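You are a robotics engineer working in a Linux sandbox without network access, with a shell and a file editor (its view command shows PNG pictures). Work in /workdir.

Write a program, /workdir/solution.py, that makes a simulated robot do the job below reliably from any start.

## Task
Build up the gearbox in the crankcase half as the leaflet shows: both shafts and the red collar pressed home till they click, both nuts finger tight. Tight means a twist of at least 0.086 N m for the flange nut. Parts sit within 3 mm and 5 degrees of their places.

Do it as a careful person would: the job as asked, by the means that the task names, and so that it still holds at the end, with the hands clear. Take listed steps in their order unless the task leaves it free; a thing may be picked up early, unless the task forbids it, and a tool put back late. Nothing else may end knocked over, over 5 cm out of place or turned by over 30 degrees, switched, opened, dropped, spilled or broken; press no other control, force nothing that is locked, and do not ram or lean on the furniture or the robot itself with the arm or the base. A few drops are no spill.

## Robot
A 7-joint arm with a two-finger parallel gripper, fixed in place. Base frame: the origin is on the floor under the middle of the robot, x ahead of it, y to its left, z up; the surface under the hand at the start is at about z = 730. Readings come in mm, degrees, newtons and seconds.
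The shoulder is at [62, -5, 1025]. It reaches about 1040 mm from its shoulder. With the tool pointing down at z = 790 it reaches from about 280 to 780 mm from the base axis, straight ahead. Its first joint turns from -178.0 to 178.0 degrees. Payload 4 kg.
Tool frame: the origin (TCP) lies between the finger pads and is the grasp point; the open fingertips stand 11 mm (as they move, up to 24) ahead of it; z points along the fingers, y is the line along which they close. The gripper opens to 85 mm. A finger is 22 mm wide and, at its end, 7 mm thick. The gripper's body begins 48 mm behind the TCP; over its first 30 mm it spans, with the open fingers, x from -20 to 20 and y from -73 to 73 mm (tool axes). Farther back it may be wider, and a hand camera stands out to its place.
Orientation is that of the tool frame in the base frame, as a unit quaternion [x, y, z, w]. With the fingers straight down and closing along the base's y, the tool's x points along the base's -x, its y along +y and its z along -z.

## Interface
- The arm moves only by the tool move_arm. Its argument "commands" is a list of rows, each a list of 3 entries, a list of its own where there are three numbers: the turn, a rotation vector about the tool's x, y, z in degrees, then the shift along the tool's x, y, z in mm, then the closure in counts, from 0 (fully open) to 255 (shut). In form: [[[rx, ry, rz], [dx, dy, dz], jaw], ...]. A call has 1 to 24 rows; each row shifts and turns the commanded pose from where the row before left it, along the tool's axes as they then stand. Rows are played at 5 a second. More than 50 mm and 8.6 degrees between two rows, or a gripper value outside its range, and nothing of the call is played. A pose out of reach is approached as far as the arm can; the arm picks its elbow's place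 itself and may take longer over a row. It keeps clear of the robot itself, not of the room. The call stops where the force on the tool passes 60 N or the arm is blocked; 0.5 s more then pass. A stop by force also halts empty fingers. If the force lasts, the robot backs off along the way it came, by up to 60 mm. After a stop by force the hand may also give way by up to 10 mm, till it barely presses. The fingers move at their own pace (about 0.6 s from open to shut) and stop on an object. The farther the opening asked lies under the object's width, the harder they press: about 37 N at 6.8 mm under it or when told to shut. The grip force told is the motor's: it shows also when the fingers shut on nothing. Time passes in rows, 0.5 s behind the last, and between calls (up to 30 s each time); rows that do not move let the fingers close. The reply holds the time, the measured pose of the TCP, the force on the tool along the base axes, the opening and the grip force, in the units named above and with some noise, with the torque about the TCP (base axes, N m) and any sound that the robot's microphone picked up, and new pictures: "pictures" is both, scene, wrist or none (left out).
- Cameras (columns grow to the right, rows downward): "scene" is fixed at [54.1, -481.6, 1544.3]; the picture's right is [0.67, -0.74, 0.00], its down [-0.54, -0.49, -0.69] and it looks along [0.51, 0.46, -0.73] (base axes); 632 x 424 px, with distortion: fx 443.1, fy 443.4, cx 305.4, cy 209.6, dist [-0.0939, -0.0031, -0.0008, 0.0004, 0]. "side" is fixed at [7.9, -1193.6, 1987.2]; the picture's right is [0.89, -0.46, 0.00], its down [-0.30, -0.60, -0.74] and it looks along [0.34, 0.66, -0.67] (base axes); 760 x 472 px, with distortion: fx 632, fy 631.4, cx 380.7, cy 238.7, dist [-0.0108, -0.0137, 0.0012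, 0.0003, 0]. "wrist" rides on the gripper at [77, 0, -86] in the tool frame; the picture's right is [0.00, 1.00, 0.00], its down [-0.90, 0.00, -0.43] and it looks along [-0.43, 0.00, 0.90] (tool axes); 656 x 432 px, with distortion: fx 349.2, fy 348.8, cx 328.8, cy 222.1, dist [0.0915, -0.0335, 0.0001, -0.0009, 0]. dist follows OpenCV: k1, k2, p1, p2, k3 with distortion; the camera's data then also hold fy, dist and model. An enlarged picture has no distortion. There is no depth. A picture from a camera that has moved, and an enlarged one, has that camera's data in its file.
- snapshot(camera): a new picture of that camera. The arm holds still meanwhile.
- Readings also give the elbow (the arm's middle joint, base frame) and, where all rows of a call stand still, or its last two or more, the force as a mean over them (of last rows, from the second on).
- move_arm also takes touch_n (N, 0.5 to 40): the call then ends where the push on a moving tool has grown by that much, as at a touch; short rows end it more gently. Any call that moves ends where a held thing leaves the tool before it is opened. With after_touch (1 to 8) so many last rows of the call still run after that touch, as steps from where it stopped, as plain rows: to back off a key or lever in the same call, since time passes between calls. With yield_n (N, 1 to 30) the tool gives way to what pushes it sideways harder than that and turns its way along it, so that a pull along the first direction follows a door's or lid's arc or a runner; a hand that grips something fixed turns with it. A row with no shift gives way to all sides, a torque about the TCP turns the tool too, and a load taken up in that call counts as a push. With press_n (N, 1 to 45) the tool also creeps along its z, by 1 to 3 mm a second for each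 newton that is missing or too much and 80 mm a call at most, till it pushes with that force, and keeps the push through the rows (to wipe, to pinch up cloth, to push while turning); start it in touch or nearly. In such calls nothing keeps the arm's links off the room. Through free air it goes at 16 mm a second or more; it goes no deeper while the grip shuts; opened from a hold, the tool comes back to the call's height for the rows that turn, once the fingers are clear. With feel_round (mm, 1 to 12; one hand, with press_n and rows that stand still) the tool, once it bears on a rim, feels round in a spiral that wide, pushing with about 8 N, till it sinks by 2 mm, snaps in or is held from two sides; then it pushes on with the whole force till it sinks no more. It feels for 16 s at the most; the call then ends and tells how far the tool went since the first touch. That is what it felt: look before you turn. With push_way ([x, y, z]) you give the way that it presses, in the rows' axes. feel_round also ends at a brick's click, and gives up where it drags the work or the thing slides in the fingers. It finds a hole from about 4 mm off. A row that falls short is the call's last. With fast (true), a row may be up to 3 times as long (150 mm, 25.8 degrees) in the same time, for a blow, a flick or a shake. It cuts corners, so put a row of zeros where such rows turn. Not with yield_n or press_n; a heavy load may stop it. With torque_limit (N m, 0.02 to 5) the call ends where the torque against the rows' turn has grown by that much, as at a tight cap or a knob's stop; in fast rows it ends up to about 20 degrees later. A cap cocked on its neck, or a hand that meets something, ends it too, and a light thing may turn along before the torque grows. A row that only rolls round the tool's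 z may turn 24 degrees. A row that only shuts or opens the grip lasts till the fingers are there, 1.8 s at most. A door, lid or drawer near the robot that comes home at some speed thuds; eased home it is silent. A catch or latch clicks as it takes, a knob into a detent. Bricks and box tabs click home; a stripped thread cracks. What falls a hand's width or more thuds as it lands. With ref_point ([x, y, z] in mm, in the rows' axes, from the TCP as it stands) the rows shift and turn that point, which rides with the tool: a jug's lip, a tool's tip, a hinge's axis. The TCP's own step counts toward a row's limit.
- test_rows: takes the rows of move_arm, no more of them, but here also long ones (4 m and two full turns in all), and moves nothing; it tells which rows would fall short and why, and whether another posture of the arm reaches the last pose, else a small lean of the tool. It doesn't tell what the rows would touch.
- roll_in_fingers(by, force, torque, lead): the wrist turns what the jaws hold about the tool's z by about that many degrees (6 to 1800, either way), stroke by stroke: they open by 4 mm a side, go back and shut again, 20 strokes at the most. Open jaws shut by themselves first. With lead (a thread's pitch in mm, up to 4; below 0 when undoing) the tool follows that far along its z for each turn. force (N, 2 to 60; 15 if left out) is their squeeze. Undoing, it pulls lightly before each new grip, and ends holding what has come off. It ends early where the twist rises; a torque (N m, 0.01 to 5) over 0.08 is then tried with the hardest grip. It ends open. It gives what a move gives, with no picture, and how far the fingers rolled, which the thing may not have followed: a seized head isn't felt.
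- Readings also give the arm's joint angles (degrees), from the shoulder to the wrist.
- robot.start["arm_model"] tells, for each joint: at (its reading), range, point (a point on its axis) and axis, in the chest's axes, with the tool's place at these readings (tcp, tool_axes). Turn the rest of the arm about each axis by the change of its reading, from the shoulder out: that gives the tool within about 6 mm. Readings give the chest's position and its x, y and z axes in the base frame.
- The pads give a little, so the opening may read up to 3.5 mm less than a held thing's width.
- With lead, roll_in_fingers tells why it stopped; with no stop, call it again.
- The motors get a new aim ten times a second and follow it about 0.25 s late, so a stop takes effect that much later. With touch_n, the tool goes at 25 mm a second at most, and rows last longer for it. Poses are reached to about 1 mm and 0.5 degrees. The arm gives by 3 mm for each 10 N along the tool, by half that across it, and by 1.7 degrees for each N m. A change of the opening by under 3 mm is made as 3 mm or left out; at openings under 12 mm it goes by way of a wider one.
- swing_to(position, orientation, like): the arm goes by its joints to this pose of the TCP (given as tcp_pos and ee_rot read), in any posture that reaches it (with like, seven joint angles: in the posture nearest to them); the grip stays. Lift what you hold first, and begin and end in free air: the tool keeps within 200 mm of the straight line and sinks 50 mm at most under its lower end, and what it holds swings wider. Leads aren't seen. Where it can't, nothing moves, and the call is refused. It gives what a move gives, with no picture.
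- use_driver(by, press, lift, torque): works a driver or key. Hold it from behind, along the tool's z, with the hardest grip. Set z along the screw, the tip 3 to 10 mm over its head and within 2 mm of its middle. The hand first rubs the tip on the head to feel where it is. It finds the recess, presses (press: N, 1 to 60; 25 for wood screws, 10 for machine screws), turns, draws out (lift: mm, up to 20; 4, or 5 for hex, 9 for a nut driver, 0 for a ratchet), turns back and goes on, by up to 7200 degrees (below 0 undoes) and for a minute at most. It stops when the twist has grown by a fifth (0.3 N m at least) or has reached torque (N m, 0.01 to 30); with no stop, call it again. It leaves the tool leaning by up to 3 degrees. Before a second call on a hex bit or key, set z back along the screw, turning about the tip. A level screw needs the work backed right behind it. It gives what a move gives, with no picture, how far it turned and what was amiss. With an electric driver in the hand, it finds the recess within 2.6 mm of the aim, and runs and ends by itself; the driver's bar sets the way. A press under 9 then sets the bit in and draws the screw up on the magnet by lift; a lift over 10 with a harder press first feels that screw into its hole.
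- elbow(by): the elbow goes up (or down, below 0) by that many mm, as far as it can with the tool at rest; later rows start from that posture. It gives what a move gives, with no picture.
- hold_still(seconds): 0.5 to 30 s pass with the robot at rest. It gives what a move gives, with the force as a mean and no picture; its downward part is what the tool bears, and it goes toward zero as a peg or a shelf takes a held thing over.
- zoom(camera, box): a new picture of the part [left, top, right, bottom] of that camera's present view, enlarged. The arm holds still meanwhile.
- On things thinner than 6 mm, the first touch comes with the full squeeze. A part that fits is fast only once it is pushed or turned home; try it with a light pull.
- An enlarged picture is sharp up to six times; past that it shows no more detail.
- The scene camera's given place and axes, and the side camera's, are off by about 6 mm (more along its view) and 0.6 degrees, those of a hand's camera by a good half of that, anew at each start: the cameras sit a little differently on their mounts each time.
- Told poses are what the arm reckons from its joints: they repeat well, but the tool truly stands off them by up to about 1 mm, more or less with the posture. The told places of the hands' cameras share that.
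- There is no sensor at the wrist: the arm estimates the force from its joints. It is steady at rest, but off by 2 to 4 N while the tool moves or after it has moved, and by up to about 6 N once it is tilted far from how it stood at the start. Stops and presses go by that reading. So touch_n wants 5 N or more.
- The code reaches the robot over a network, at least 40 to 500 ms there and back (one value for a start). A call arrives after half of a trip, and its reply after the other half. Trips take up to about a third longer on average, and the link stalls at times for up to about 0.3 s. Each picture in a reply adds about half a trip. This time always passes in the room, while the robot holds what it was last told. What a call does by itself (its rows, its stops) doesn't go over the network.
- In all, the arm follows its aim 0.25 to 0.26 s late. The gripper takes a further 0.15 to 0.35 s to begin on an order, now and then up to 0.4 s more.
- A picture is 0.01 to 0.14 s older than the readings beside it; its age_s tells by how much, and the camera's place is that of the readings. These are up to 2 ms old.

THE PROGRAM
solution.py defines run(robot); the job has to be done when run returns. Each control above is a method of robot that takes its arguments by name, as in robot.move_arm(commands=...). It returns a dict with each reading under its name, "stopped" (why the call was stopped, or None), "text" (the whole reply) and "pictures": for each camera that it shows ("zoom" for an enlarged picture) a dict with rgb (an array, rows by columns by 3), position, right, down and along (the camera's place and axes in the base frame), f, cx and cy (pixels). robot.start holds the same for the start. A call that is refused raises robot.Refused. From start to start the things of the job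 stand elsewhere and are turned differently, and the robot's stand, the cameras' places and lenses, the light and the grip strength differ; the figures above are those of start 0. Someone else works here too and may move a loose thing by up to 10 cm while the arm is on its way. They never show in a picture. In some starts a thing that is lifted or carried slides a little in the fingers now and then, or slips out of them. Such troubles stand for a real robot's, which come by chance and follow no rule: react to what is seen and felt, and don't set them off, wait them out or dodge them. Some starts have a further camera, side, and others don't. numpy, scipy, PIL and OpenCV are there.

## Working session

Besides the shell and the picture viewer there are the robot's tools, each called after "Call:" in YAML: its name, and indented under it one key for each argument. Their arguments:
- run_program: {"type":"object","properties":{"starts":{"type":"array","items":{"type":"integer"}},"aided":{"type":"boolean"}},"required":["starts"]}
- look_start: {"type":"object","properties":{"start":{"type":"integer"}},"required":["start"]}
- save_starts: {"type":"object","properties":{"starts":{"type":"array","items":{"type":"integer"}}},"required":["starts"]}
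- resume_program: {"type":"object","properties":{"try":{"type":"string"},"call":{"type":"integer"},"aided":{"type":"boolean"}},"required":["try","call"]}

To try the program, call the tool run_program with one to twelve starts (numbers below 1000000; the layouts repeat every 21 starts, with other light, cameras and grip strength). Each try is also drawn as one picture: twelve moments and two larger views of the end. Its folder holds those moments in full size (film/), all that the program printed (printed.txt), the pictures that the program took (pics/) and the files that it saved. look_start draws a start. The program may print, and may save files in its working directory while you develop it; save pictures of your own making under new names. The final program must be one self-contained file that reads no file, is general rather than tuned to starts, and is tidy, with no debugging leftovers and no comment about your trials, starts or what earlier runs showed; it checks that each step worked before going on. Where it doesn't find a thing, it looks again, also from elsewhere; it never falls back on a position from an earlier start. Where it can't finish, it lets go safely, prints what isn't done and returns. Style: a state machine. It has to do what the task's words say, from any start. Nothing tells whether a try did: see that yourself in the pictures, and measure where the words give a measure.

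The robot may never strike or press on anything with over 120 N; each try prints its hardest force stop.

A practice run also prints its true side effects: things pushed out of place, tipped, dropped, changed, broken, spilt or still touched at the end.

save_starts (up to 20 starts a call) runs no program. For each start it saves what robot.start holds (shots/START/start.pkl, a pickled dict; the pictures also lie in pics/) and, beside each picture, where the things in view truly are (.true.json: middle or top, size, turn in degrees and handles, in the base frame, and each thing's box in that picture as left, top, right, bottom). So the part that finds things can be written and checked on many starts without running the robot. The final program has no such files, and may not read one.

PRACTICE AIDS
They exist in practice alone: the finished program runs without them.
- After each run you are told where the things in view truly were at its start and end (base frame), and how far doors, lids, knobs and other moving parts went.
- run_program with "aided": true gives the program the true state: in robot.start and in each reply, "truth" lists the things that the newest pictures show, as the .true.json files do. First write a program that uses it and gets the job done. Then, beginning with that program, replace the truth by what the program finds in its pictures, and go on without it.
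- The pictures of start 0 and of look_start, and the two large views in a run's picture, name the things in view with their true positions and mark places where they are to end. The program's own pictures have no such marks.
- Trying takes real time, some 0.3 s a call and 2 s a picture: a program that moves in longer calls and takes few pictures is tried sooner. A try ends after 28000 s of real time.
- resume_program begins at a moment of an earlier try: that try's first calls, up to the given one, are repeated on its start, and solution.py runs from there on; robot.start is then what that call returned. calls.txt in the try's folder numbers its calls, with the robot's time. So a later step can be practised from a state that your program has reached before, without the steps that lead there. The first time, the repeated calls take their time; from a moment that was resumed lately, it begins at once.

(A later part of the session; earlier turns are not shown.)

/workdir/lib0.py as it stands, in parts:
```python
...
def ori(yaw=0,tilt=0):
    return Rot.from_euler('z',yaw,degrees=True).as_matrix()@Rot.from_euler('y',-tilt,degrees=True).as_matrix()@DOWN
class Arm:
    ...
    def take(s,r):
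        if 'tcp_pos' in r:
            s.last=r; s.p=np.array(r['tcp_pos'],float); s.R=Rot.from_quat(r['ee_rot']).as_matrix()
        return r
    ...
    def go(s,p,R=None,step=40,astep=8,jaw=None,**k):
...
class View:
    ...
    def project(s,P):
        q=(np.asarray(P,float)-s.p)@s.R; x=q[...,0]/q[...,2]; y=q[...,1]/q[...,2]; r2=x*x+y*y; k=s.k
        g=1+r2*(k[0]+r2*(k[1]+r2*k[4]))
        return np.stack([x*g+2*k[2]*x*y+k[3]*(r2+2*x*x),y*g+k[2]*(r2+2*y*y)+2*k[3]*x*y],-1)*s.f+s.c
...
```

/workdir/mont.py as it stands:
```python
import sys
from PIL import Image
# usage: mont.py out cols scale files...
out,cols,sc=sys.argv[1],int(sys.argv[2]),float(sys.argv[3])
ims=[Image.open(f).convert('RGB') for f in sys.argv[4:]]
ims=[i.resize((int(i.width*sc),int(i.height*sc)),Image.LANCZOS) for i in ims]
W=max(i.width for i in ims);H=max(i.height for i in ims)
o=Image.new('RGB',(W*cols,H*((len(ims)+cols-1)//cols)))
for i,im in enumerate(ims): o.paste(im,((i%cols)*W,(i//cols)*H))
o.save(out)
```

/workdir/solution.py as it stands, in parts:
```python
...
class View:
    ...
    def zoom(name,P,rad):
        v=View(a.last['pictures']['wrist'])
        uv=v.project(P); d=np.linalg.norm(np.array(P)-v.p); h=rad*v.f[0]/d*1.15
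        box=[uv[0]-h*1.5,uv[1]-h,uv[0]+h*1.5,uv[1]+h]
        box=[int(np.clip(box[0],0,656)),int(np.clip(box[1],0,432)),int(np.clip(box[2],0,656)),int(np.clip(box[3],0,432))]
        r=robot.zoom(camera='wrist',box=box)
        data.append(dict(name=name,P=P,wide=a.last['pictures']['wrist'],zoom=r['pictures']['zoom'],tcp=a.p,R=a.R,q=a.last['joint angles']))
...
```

View /workdir/my/c.png

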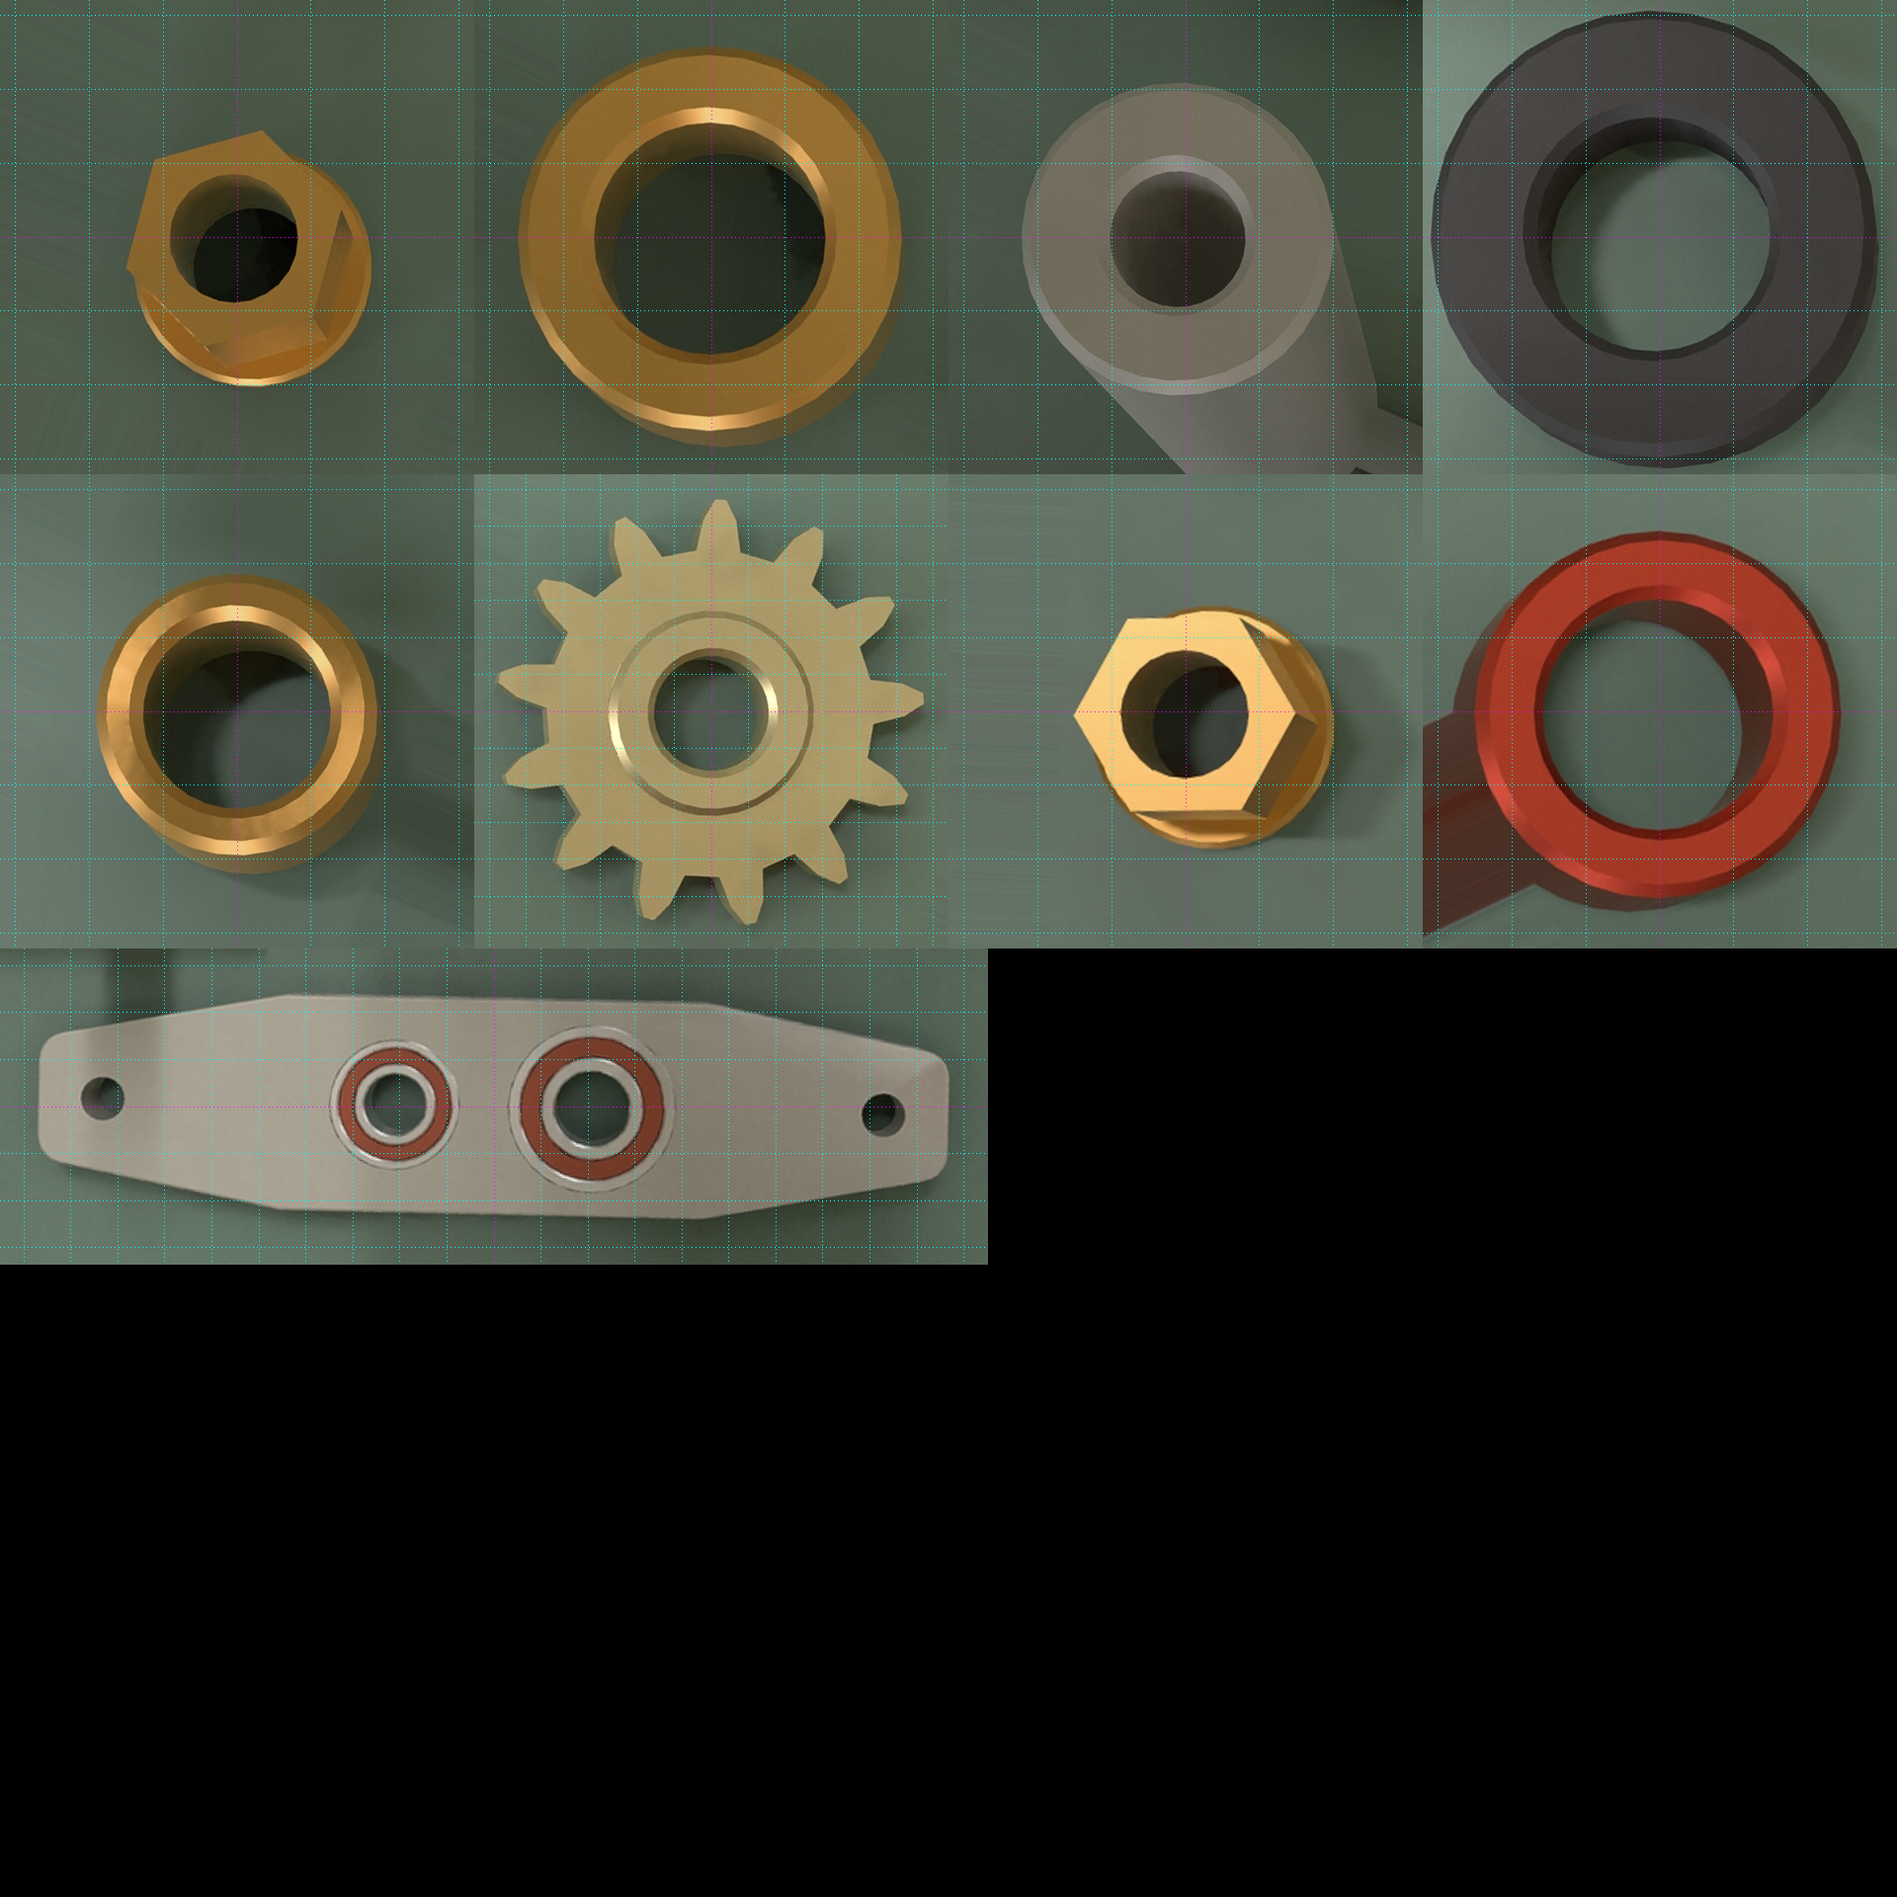

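```bash
cd /workdir && python3 mont.py my/a.png 4 0.7 $(for i in 1 2 3 4 5 6 7 8 9 10 11 12 13 14 15 16 17 18 19 0; do echo shots/$i/pics/000_wrist.png; done); python3 -c "
from lib0 import *
for i in range(20):
    d=pickle.load(open(f'shots/{i}/start.pkl','rb')); v=View(d['pictures']['wrist']); R=Rot.from_quat(d['ee_rot']).as_matrix()
    print(i,(R.T@(v.p-d['tcp_pos'])).round(1),(R.T@v.R)[:,2].round(3),v.f,v.c,v.k[:2],v.rgb.shape, np.round(np.array(d['arm_model']['tcp'])+d['chest position']-d['tcp_pos'],1))
"
```

```text
0 [ 76.   -0.5 -86.2] [-0.429 -0.002  0.903] [349.2 348.8] [328.8 222.1] [ 0.0915 -0.0335] (432, 656, 3) [-0.2  0.  -0.1]
1 [ 77.7  -0.3 -86. ] [-0.431 -0.001  0.902] [349.2 348.8] [328.8 222.1] [ 0.0915 -0.0335] (432, 656, 3) [ 0.1  0.3 -0.1]
2 [ 76.3  -0.8 -86.3] [-0.43   0.001  0.903] [349.2 348.8] [328.8 222.1] [ 0.0915 -0.0335] (432, 656, 3) [0.2 0.2 0.2]
3 [ 78.2  -0.3 -86.3] [-0.429 -0.     0.904] [349.2 348.8] [328.8 222.1] [ 0.0915 -0.0335] (432, 656, 3) [-0.2  0.1  0. ]
4 [ 76.   1. -86.] [-0.432 -0.001  0.902] [349.2 348.8] [328.8 222.1] [ 0.0915 -0.0335] (432, 656, 3) [ 0.2  0.  -0.1]
5 [ 77.5  -0.6 -86. ] [-0.431 -0.     0.902] [349.2 348.8] [328.8 222.1] [ 0.0915 -0.0335] (432, 656, 3) [0.  0.1 0.1]
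6 [ 78.1   0.2 -86.1] [-0.431 -0.001  0.902] [349.2 348.8] [328.8 222.1] [ 0.0915 -0.0335] (432, 656, 3) [0.  0.3 0. ]
7 [ 76.3  -0.8 -86.5] [-0.43   0.     0.903] [349.2 348.8] [328.8 222.1] [ 0.0915 -0.0335] (432, 656, 3) [-0.2  0.2 -0.1]
8 [ 75.7  -0.3 -86.1] [-0.43  -0.001  0.903] [349.2 348.8] [328.8 222.1] [ 0.0915 -0.0335] (432, 656, 3) [-0.1  0.2  0. ]
9 [ 75.7   0.2 -86.1] [-0.433  0.     0.901] [349.2 348.8] [328.8 222.1] [ 0.0915 -0.0335] (432, 656, 3) [-0.2  0.1 -0.1]
10 [ 77.8  -0.4 -85.9] [-0.43  -0.002  0.903] [349.2 348.8] [328.8 222.1] [ 0.0915 -0.0335] (432, 656, 3) [ 0.3  0.  -0.3]
11 [ 76.8   0.8 -86.2] [-0.431 -0.001  0.902] [349.2 348.8] [328.8 222.1] [ 0.0915 -0.0335] (432, 656, 3) [-0.1  0.2  0.1]
12 [ 77.5  -0.4 -86.3] [-0.43  -0.001  0.903] [349.2 348.8] [328.8 222.1] [ 0.0915 -0.0335] (432, 656, 3) [0.1 0.3 0.2]
13 [ 77.   -0.7 -86.3] [-0.429 -0.     0.903] [349.2 348.8] [328.8 222.1] [ 0.0915 -0.0335] (432, 656, 3) [ 0.3  0.1 -0.2]
14 [ 76.7  -1.1 -86.3] [-0.43   0.001  0.903] [349.2 348.8] [328.8 222.1] [ 0.0915 -0.0335] (432, 656, 3) [0.  0.3 0.1]
15 [ 77.1  -0.8 -86.3] [-0.43   0.001  0.903] [349.2 348.8] [328.8 222.1] [ 0.0915 -0.0335] (432, 656, 3) [0.  0.2 0.1]
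16 [ 77.9   0.  -86. ] [-0.432 -0.001  0.902] [349.2 348.8] [328.8 222.1] [ 0.0915 -0.0335] (432, 656, 3) [-0.2  0.2 -0. ]
17 [ 77.3  -0.7 -86.3] [-0.431  0.001  0.902] [349.2 348.8] [328.8 222.1] [ 0.0915 -0.0335] (432, 656, 3) [0.1 0.3 0. ]
18 [ 76.3  -0.7 -86. ] [-0.429 -0.001  0.903] [349.2 348.8] [328.8 222.1] [ 0.0915 -0.0335] (432, 656, 3) [-0.1  0.1 -0.1]
19 [ 76.9  -0.8 -86.1] [-0.431  0.     0.902] [349.2 348.8] [328.8 222.1] [ 0.0915 -0.0335] (432, 656, 3) [-0.1  0.2 -0. ]
```

View /workdir/my/a.png

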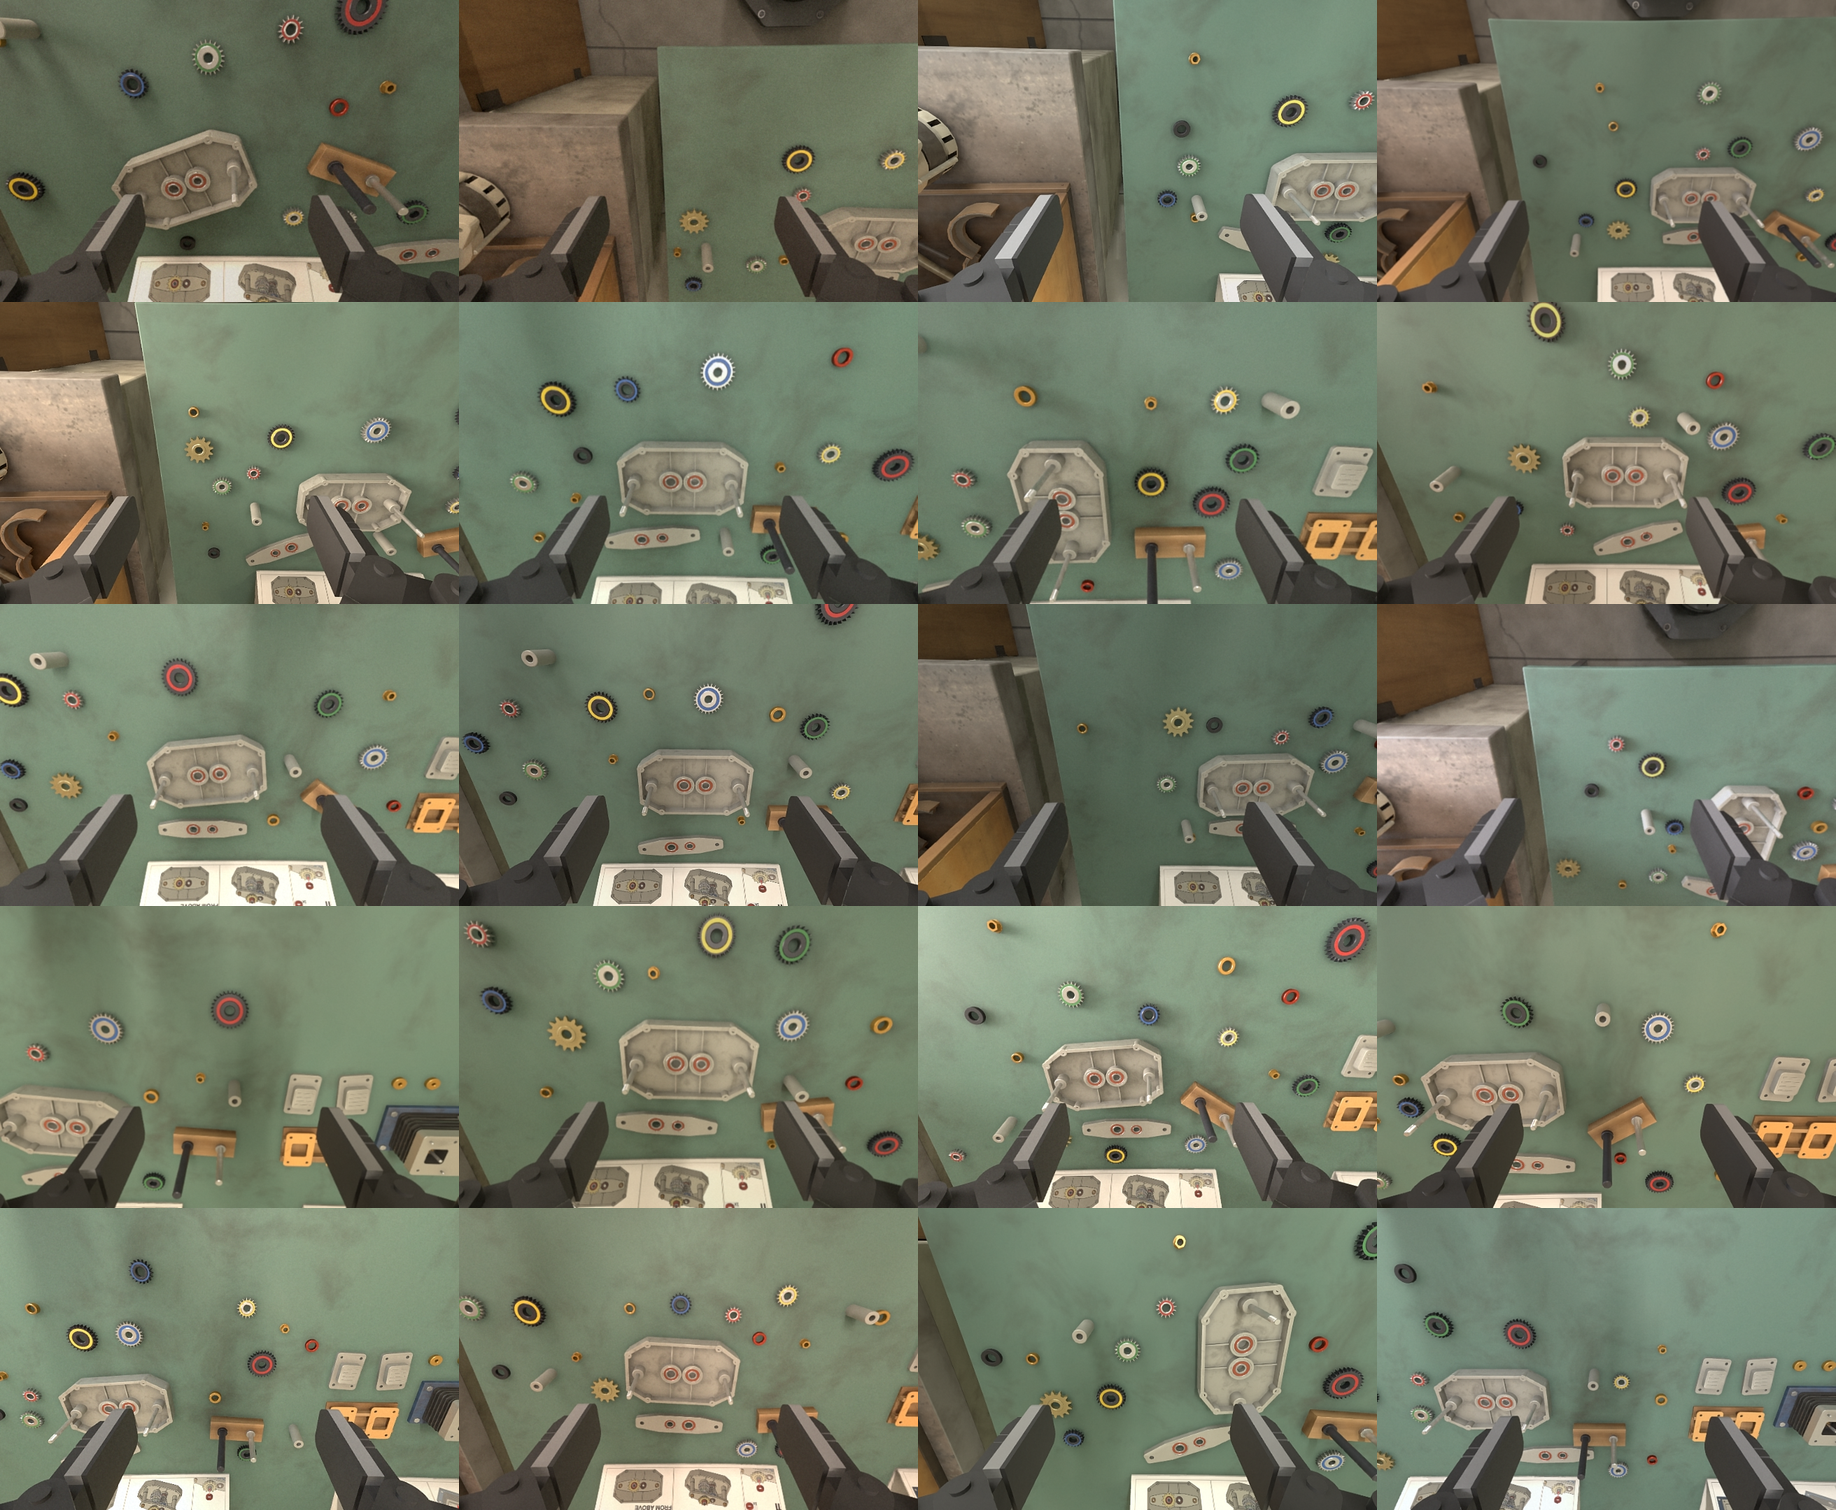

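```bash
cd /workdir && cat >> lib0.py <<'E'
class Kin:
    def __init__(s,start):
        m=start['arm_model']; s.at=np.array(m['at']); s.pt=np.array(m['point']); s.ax=np.array(m['axis']); s.ax/=np.linalg.norm(s.ax,axis=1)[:,None]
        s.tcp=np.array(m['tcp']); s.Rt=Rot.from_matrix(np.array(m['tool_axes']).T).as_matrix(); s.o=np.array(start['chest position']); s.rng=np.array(m['range'])
    def fk(s,q):
        R=np.eye(3);t=s.o.copy();P=[];A=[]
        Rs=Rot.from_rotvec(s.ax*np.radians(q-s.at)[:,None]).as_matrix()
        for p,a,Rj in zip(s.pt,s.ax,Rs):
            P.append(R@p+t);A.append(R@a); t=t+R@(p-Rj@p); R=R@Rj
        return R@s.tcp+t,R@s.Rt,np.array(P),np.array(A)
    def ik(s,p,R):
        az=np.degrees(np.arctan2(p[1],p[0]-60)); yaw=np.degrees(np.arctan2(-R[1,0],-R[0,0]))
        q=np.array([az,40,0,80,0,60,(yaw-az)%360-180.]); fr=[0,1,3,4,5,6]
        for i in range(60):
            t,Rt,P,A=s.fk(q); e=np.r_[p-t,300*Rot.from_matrix(R@Rt.T).as_rotvec()]
            if np.linalg.norm(e)<.05: break
            J=np.vstack([np.cross(A,t-P).T,300*A.T])[:,fr]
            q[fr]+=np.clip(np.degrees(np.linalg.solve(J.T@J+25*np.eye(6),J.T@e)),-15,15); q[3]=max(q[3],3)
        return q,np.linalg.norm(e)
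E
cat lib0.py > solution.py; cat >> solution.py <<'E'
def run(robot):
    a=Arm(robot); K=Kin(robot.start)
    def swing(p,R):
        q,e=K.ik(np.array(p,float),R); t=a.last['time_s']
        r=a.take(robot.swing_to(position=list(p),orientation=Rot.from_matrix(R).as_quat().tolist(),like=q.round(1).tolist()))
        a.cp=np.array(p,float);a.cR=R
        print('swing',p,q.round(1),round(e,2),'->',r['joint angles'],(a.p-p).round(2),np.round(Rot.from_matrix(a.R@R.T).as_rotvec(degrees=True),2),round(r['time_s']-t,1),r['stopped'])
        return r
    print(swing([620,0,950],ori(-90))['text'])
    swing([620,0,950],ori(-270))
    swing([450,-300,900],ori(-200))
    swing([400,200,900],ori(-60))
    swing([400,200,800],ori(-60))
    tgt=np.array([400,200,790.])
    a.go(tgt)
    for k in range(4):
        a.go(a.cp+tgt-a.p); print('   resid',(a.p-tgt).round(2))
    for d in (.2,.2,.2,-.2,-.2,-.2,.5,-.5):
        p0=a.p; a.go(a.cp+[d,d,0]); print('   step',d,(a.p-p0).round(2))
    for j in (0,75,150,200,255):
        a.go([400,200,765],jaw=j)
        r=a.take(robot.move_arm(commands=[[[0,0,0],[0,0,2],j]]*15,touch_n=6))
        print(j,r['gripper_width'],r['tcp_pos'],r['force'],r['stopped'],r['time_s'])
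        r=a.take(robot.hold_still(seconds=.5)); print('   ',r['tcp_pos'],r['force'],r.get('mean force'))
        p0=a.p; r=a.take(robot.move_arm(commands=[[[0,0,0],[0,0,-10],j]])); print('   up',(a.p-p0).round(2),r['force'])
        a.cp=a.p.copy()
    print(r['text'])
    swing([400,-100,850],ori(-45+90-180)); 
    for j in (0,130,255):
        a.go(a.cp,jaw=j)
        v=View(robot.start['pictures']['side']); uv=v.project(a.p+[0,0,50])
        robot.zoom(camera='side',box=[int(uv[0]-60),int(uv[1]-42),int(uv[0]+60),int(uv[1]+42)])
    swing([400,-100,850],ori(-20));
    robot.zoom(camera='side',box=[int(uv[0]-60),int(uv[1]-42),int(uv[0]+60),int(uv[1]+42)])
    swing([400,-100,850],ori(-110));
    robot.zoom(camera='side',box=[int(uv[0]-60),int(uv[1]-42),int(uv[0]+60),int(uv[1]+42)])
    swing([400,-100,850],ori(-200));
    robot.zoom(camera='side',box=[int(uv[0]-60),int(uv[1]-42),int(uv[0]+60),int(uv[1]+42)])
E
```

```text
(no output)
```

Call:
run_program:
  starts: [0]
  aided: true

```text
start 0: the program ran to its end; ended at 89 s after 51 calls; force stops 0; side effects: none; picture: runs/005_start0/film.png
truly, at the start (base frame, mm): crankcase half middle [620.0, 0.0, 787.0], turned -90.0 degrees; red ringed bright gear middle [574.0, -148.0, 736.0], turned 20.0 degrees; red ringed dark gear middle [476.0, 64.0, 736.0], turned -113.0 degrees; yellow ringed bright gear middle [580.0, 262.0, 736.0], turned 174.0 degrees; yellow ringed dark gear middle [611.0, -270.0, 736.0], turned -172.0 degrees; green ringed bright gear middle [661.0, -169.0, 736.0], turned -49.0 degrees; green ringed dark gear middle [461.0, -79.0, 736.0], turned -156.0 degrees; blue ringed bright gear middle [836.0, 261.0, 736.0], turned -37.0 degrees; blue ringed dark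 gear middle [469.0, -369.0, 736.0], turned 51.0 degrees; small bronze spacer middle [345.0, -211.0, 735.0], turned -144.0 degrees; large bronze spacer middle [626.0, 350.0, 735.0], turned 157.0 degrees; distance tube middle [563.0, 205.0, 757.0], turned -36.0 degrees; distance tube middle [539.0, -351.0, 757.0], turned -66.0 degrees; bearing bridge middle [786.0, 103.0, 735.0], turned -89.0 degrees; black oil seal middle [372.0, -107.0, 734.0], turned 80.0 degrees; front sprocket middle [796.0, -303.0, 735.0], turned 4.0 degrees
truly, at the end (base frame, mm): crankcase half middle [620.0, 0.0, 787.0], turned -90.0 degrees; red ringed bright gear middle [574.0, -148.0, 736.0], turned 20.0 degrees; red ringed dark gear middle [476.0, 64.0, 736.0], turned -113.0 degrees; yellow ringed bright gear middle [580.0, 262.0, 736.0], turned 174.0 degrees; yellow ringed dark gear middle [611.0, -270.0, 736.0], turned -172.0 degrees; green ringed bright gear middle [661.0, -169.0, 736.0], turned -49.0 degrees; green ringed dark gear middle [461.0, -79.0, 736.0], turned -156.0 degrees; blue ringed bright gear middle [836.0, 261.0, 736.0], turned -37.0 degrees; blue ringed dark gear middle [469.0, -369.0, 736.0], turned 51.0 degrees; small bronze spacer middle [345.0, -211.0, 735.0], turned -144.0 degrees; large bronze spacer middle [626.0, 350.0, 735.0], turned 157.0 degrees; distance tube middle [563.0, 205.0, 757.0], turned -36.0 degrees; distance tube middle [539.0, -351.0, 757.0], turned -66.0 degrees; bearing bridge middle [786.0, 103.0, 735.0], turned -89.0 degrees; black oil seal middle [372.0, -107.0, 734.0], turned 80.0 degrees; front sprocket middle [796.0, -303.0, 735.0], turned 4.0 degrees
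 -0.1  -0.  ] F [0.4, 1.1, -0.2] w 35.3 t 49.1
150 35.3 [400.0, 200.3, 752.8] [0.2, 1.0, 1.3] stopped in row 9: the force on the tool changed by as much as was asked; the commanded pose now lies on the row's line, as far along as the tool got 51.5
    [400.0, 200.4, 752.8] [0.3, 0.8, 0.6] [0.32, 0.85, 0.83]
   up [-0.4 -0.1  9.8] [0.4, 1.0, 0.0]
go [400 200 765] err [ 0.4 -0.6 -0.2] [-0.06 -0.1  -0.  ] F [0.4, 0.2, -0.6] w 18.5 t 54.6
200 18.5 [400.9, 199.6, 754.2] [0.7, -0.4, 2.5] stopped in row 8: the force on the tool changed by as much as was asked; the commanded pose now lies on the row's line, as far along as the tool got 56.8
    [400.9, 199.6, 754.2] [0.7, -0.3, 2.2] [0.69, -0.41, 2.26]
   up [-0.1  0.2 10. ] [-0.5, 1.2, 0.3]
go [400 200 765] err [-0.3  0.2 -0.6] [-0.06 -0.1  -0.1 ] F [-0.2, 1.2, 0.3] w 0.0 t 59.9
255 0.0 [399.3, 199.9, 753.8] [-0.8, 1.6, 1.2] stopped in row 8: the force on the tool changed by as much as was asked; the commanded pose now lies on the row's line, as far along as the tool got 62.1
    [399.4, 200.0, 753.8] [-1.0, 1.3, 1.1] [-0.89, 1.37, 1.04]
   up [-0.2  0.   9.8] [-0.2, 0.8, 0.1]
time_s: 64.0
tcp_pos: [399.2, 200.0, 763.6]
ee_rot: [0.501, 0.866, 0.0, 0.001]
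force: [-0.2, 0.8, 0.1]
ft_torque: [-0.07, 0.04, -0.17]
gripper_width: 0.0
grip_force: 27.6
joint angles: [28.5, 38.0, -2.6, 116.5, 4.0, 25.6, 85.7]
elbow: [290.0, 119.0, 1357.1]
joints allow a turn about the tool's z of: [330.0, -150.0]
chest position: [-0.0, -0.2, 1024.7]
chest axes: [[1.0, 0.0, 0.0], [0.0, 1.0, 0.0], [0.0, 0.0, 1.0]]
swing [400, -100, 850] [-16.6  23.3   0.  120.   -0.   36.8  61.6] 0.0 -> [-16.6, 23.2, 0.5, 120.0, -0.8, 36.7, 62.6] [-0.4 -0.4 -0.1] [ 0.41 -0.08 -0.08] 2.9 None
go [ 400. -100.  850.] err [-0.3 -0.2 -0.2] [ 0.26 -0.02  0.03] F [1.0, 0.3, 0.5] w 85.1 t 68.5
go [ 400. -100.  850.] err [-0.3 -0.2 -0.2] [ 0.26 -0.02  0.03] F [0.9, 0.3, 0.7] w 41.7 t 69.8
go [ 400. -100.  850.] err [-0.3 -0.2 -0.2] [ 0.26 -0.02  0.03] F [1.0, 0.1, 0.5] w 0.0 t 71.3
swing [400, -100, 850] [-16.6  23.3   0.  120.   -0.   36.8 176.6] 0.0 -> [-18.7, 23.4, -2.5, 119.9, 1.4, 36.8, 175.1] [-0.2 -0.1  0. ] [ 0.25  0.07 -0.15] 6.6 None
swing [400, -100, 850] [-16.6  23.3   0.  120.   -0.   36.8  86.6] 0.0 -> [-17.2, 23.4, -0.7, 119.8, 0.3, 37.0, 86.1] [ 0.   0.2 -0.1] [ 0.19  0.13 -0.2 ] 5.4 None
swing [400, -100, 850] [-16.6  23.3   0.  120.   -0.   36.8  -3.4] 0.0 -> [-16.2, 23.2, 0.7, 120.0, -0.6, 36.7, -2.8] [-0.2 -0.1  0. ] [ 0.11 -0.02 -0.15] 5.4 None
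```

```bash
cd /workdir; R=$(ls -d runs/* | tail -1); cut -c1-220 $R/printed.txt; python3 mont.py my/a.png 3 0.8 $R/pics/*zoom.png
```

```text
swing [620, 0, 950] [-0.1 38.3  0.  69.4  0.  72.3 90.1] 0.0 -> [-0.1, 38.4, 0.1, 69.2, -0.2, 72.5, 90.5] [ 0.5  0.  -0.1] [0.08 0.08 0.16] 3.5 None
time_s: 3.5
tcp_pos: [620.5, 0.0, 949.9]
ee_rot: [0.706, 0.708, 0.0, -0.001]
force: [-0.2, 2.2, 0.7]
ft_torque: [-0.37, 0.19, 0.06]
gripper_width: 85.1
grip_force: 0.1
joint angles: [-0.1, 38.4, 0.1, 69.2, -0.2, 72.5, 90.5]
elbow: [320.9, -6.0, 1354.0]
chest position: [-0.0, -0.2, 1024.7]
chest axes: [[1.0, 0.0, 0.0], [0.0, 1.0, 0.0], [0.0, 0.0, 1.0]]
swing [620, 0, 950] [ -0.1  38.3   0.   69.4   0.   72.3 -89.9] 0.0 -> [0.7, 38.1, 1.8, 69.7, -1.3, 72.0, -89.0] [ 0.   0.1 -0.1] [ 0.08 -0.08 -0.16] 9.7 None
swing [450, -300, 900] [-37.7  32.7   0.   89.9  -0.   57.4  17.7] 0.02 -> [-38.1, 32.7, -0.4, 89.9, 0.1, 57.4, 17.8] [-0.3  0.1 -0.1] [ 0.11 -0.02  0.08] 6.2 None
swing [400, 200, 900] [ 30.3  21.9   0.  109.   -0.   49.1  89.7] 0.0 -> [29.9, 21.9, -0.7, 109.0, 0.6, 49.2, 89.1] [-0.2 -0.2  0.2] [-0.26  0.02 -0.  ] 4.3 None
swing [400, 200, 800] [ 30.3  33.1   0.  115.3  -0.   31.6  89.7] 0.0 -> [29.5, 33.2, -1.3, 115.2, 1.6, 31.7, 88.1] [ 0.1  0.1 -0.2] [-0.1   0.06 -0.  ] 1.7 None
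go [400. 200. 790.] err [-0.6 -0.3 -0.1] [-0.1   0.06 -0.  ] F [0.1, 0.4, -1.0] w 85.1 t 26.2
go [400.6 200.3 790.1] err [0.2 0.4 0.2] [-0.06 -0.1  -0.  ] F [0.4, -0.7, -1.1] w 85.1 t 27.0
   resid [0.8 0.7 0.3]
go [399.8 199.6 789.8] err [0.1 0.2 0.2] [-0.1   0.06 -0.  ] F [-0.4, -0.6, -0.9] w 85.1 t 27.8
   resid [-0.1 -0.2  0. ]
go [399.9 199.8 789.8] err [0.2 0.1 0.4] [-0.1   0.06 -0.  ] F [-0.6, -0.6, -1.1] w 85.1 t 28.6
   resid [ 0.1 -0.1  0.2]
go [399.8 199.9 789.6] err [0.2 0.  0.5] [-0.1   0.06 -0.  ] F [-0.3, -0.6, -0.9] w 85.1 t 29.4
   resid [ 0.  -0.1  0.1]
go [400.  200.1 789.6] err [ 0.  -0.2  0.5] [-0.1   0.06 -0.  ] F [-0.3, -0.6, -1.0] w 85.1 t 30.1
   step 0.2 [0. 0. 0.]
go [400.2 200.3 789.6] err [-0.2 -0.4  0.5] [-0.1   0.06 -0.  ] F [-0.4, -0.7, -1.1] w 85.1 t 30.9
   step 0.2 [0. 0. 0.]
go [400.4 200.5 789.6] err [ 0.5  0.2 -0.4] [-0.1   0.06 -0.  ] F [-0.5, -1.2, -1.5] w 85.1 t 31.7
   step 0.2 [ 0.9  0.8 -0.9]
go [400.2 200.3 789.6] err [ 0.7  0.4 -0.4] [-0.1   0.06 -0.  ] F [-0.6, -1.4, -1.6] w 85.1 t 32.5
   step -0.2 [0. 0. 0.]
go [400.  200.1 789.6] err [ 0.  -0.3 -0.5] [-0.1   0.06 -0.  ] F [-0.7, -0.8, -1.1] w 85.1 t 33.3
   step -0.2 [-0.9 -0.9 -0.1]
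go [399.8 199.9 789.6] err [ 0.3  0.  -0.4] [-0.1   0.06 -0.  ] F [-0.9, -0.9, -0.9] w 85.1 t 34.1
   step -0.2 [0.1 0.1 0.1]
go [400.3 200.4 789.6] err [ 0.5  0.4 -0.2] [-0.1   0.06 -0.  ] F [0.1, -0.8, -0.9] w 85.1 t 34.9
   step 0.5 [0.7 0.9 0.2]
go [399.8 199.9 789.6] err [-0.2 -0.3 -0.4] [-0.1   0.06 -0.  ] F [0.5, -0.4, -0.6] w 85.1 t 35.7
   step -0.5 [-1.2 -1.2 -0.2]
go [400 200 765] err [-0.2 -0.3 -0.5] [-0.2   0.11 -0.  ] F [0.2, -0.6, -0.7] w 85.1 t 36.4
0 85.1 [400.0, 199.9, 740.8] [0.4, 1.5, 0.9] stopped in row 15: the force on the tool changed by as much as was asked; the commanded pose now lies on the row's line, as far along as the tool got 40.0
    [400.0, 199.9, 740.9] [0.2, 1.2, 0.7] [0.36, 1.18, 0.82]
   up [0.2 0.2 9.5] [0.1, 1.3, -0.4]
go [400 200 765] err [-0.2  0.1  0.5] [-0.1   0.06 -0.  ] F [-0.2, 0.2, -0.1] w 59.9 t 43.2
75 60.5 [399.9, 200.2, 748.9] [0.8, 1.5, 1.3] stopped in row 11: the force on the tool changed by as much as was asked; the commanded pose now lies on the row's line, as far along as the tool got 46.0
    [399.9, 200.2, 748.9] [0.7, 1.4, 1.1] [0.65, 1.39, 1.2]
   up [ 0.  -0.4  9.7] [0.9, 0.1, -0.5]
go [400 200 765] err [-0.4 -0.2 -0.1] [-0.06 -0.1  -0.  ] F [0.4, 1.1, -0.2] w 35.3 t 49.1
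150 35.3 [400.0, 200.3, 752.8] [0.2, 1.0, 1.3] stopped in row 9: the force on the tool changed by as much as was asked; the commanded pose now lies on the row's line, as far along as the tool got 51.5
    [400.0, 200.4, 752.8] [0.3, 0.8, 0.6] [0.32, 0.85, 0.83]
   up [-0.4 -0.1  9.8] [0.4, 1.0, 0.0]
go [400 200 765] err [ 0.4 -0.6 -0.2] [-0.06 -0.1  -0.  ] F [0.4, 0.2, -0.6] w 18.5 t 54.6
200 18.5 [400.9, 199.6, 754.2] [0.7, -0.4, 2.5] stopped in row 8: the force on the tool changed by as much as was asked; the commanded pose now lies on the row's line, as far along as the tool got 56.8
    [400.9, 199.6, 754.2] [0.7, -0.3, 2.2] [0.69, -0.41, 2.26]
   up [-0.1  0.2 10. ] [-0.5, 1.2, 0.3]
go [400 200 765] err [-0.3  0.2 -0.6] [-0.06 -0.1  -0.1 ] F [-0.2, 1.2, 0.3] w 0.0 t 59.9
255 0.0 [399.3, 199.9, 753.8] [-0.8, 1.6, 1.2] stopped in row 8: the force on the tool changed by as much as was asked; the commanded pose now lies on the row's line, as far along as the tool got 62.1
    [399.4, 200.0, 753.8] [-1.0, 1.3, 1.1] [-0.89, 1.37, 1.04]
   up [-0.2  0.   9.8] [-0.2, 0.8, 0.1]
time_s: 64.0
tcp_pos: [399.2, 200.0, 763.6]
ee_rot: [0.501, 0.866, 0.0, 0.001]
force: [-0.2, 0.8, 0.1]
ft_torque: [-0.07, 0.04, -0.17]
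gripper_width: 0.0
grip_force: 27.6
joint angles: [28.5, 38.0, -2.6, 116.5, 4.0, 25.6, 85.7]
elbow: [290.0, 119.0, 1357.1]
joints allow a turn about the tool's z of: [330.0, -150.0]
chest position: [-0.0, -0.2, 1024.7]
chest axes: [[1.0, 0.0, 0.0], [0.0, 1.0, 0.0], [0.0, 0.0, 1.0]]
swing [400, -100, 850] [-16.6  23.3   0.  120.   -0.   36.8  61.6] 0.0 -> [-16.6, 23.2, 0.5, 120.0, -0.8, 36.7, 62.6] [-0.4 -0.4 -0.1] [ 0.41 -0.08 -0.08] 2.9 None
go [ 400. -100.  850.] err [-0.3 -0.2 -0.2] [ 0.26 -0.02  0.03] F [1.0, 0.3, 0.5] w 85.1 t 68.5
go [ 400. -100.  850.] err [-0.3 -0.2 -0.2] [ 0.26 -0.02  0.03] F [0.9, 0.3, 0.7] w 41.7 t 69.8
go [ 400. -100.  850.] err [-0.3 -0.2 -0.2] [ 0.26 -0.02  0.03] F [1.0, 0.1, 0.5] w 0.0 t 71.3
swing [400, -100, 850] [-16.6  23.3   0.  120.   -0.   36.8 176.6] 0.0 -> [-18.7, 23.4, -2.5, 119.9, 1.4, 36.8, 175.1] [-0.2 -0.1  0. ] [ 0.25  0.07 -0.15] 6.6 None
swing [400, -100, 850] [-16.6  23.3   0.  120.   -0.   36.8  86.6] 0.0 -> [-17.2, 23.4, -0.7, 119.8, 0.3, 37.0, 86.1] [ 0.   0.2 -0.1] [ 0.19  0.13 -0.2 ] 5.4 None
swing [400, -100, 850] [-16.6  23.3   0.  120.   -0.   36.8  -3.4] 0.0 -> [-16.2, 23.2, 0.7, 120.0, -0.6, 36.7, -2.8] [-0.2 -0.1  0. ] [ 0.11 -0.02 -0.15] 5.4 None
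```

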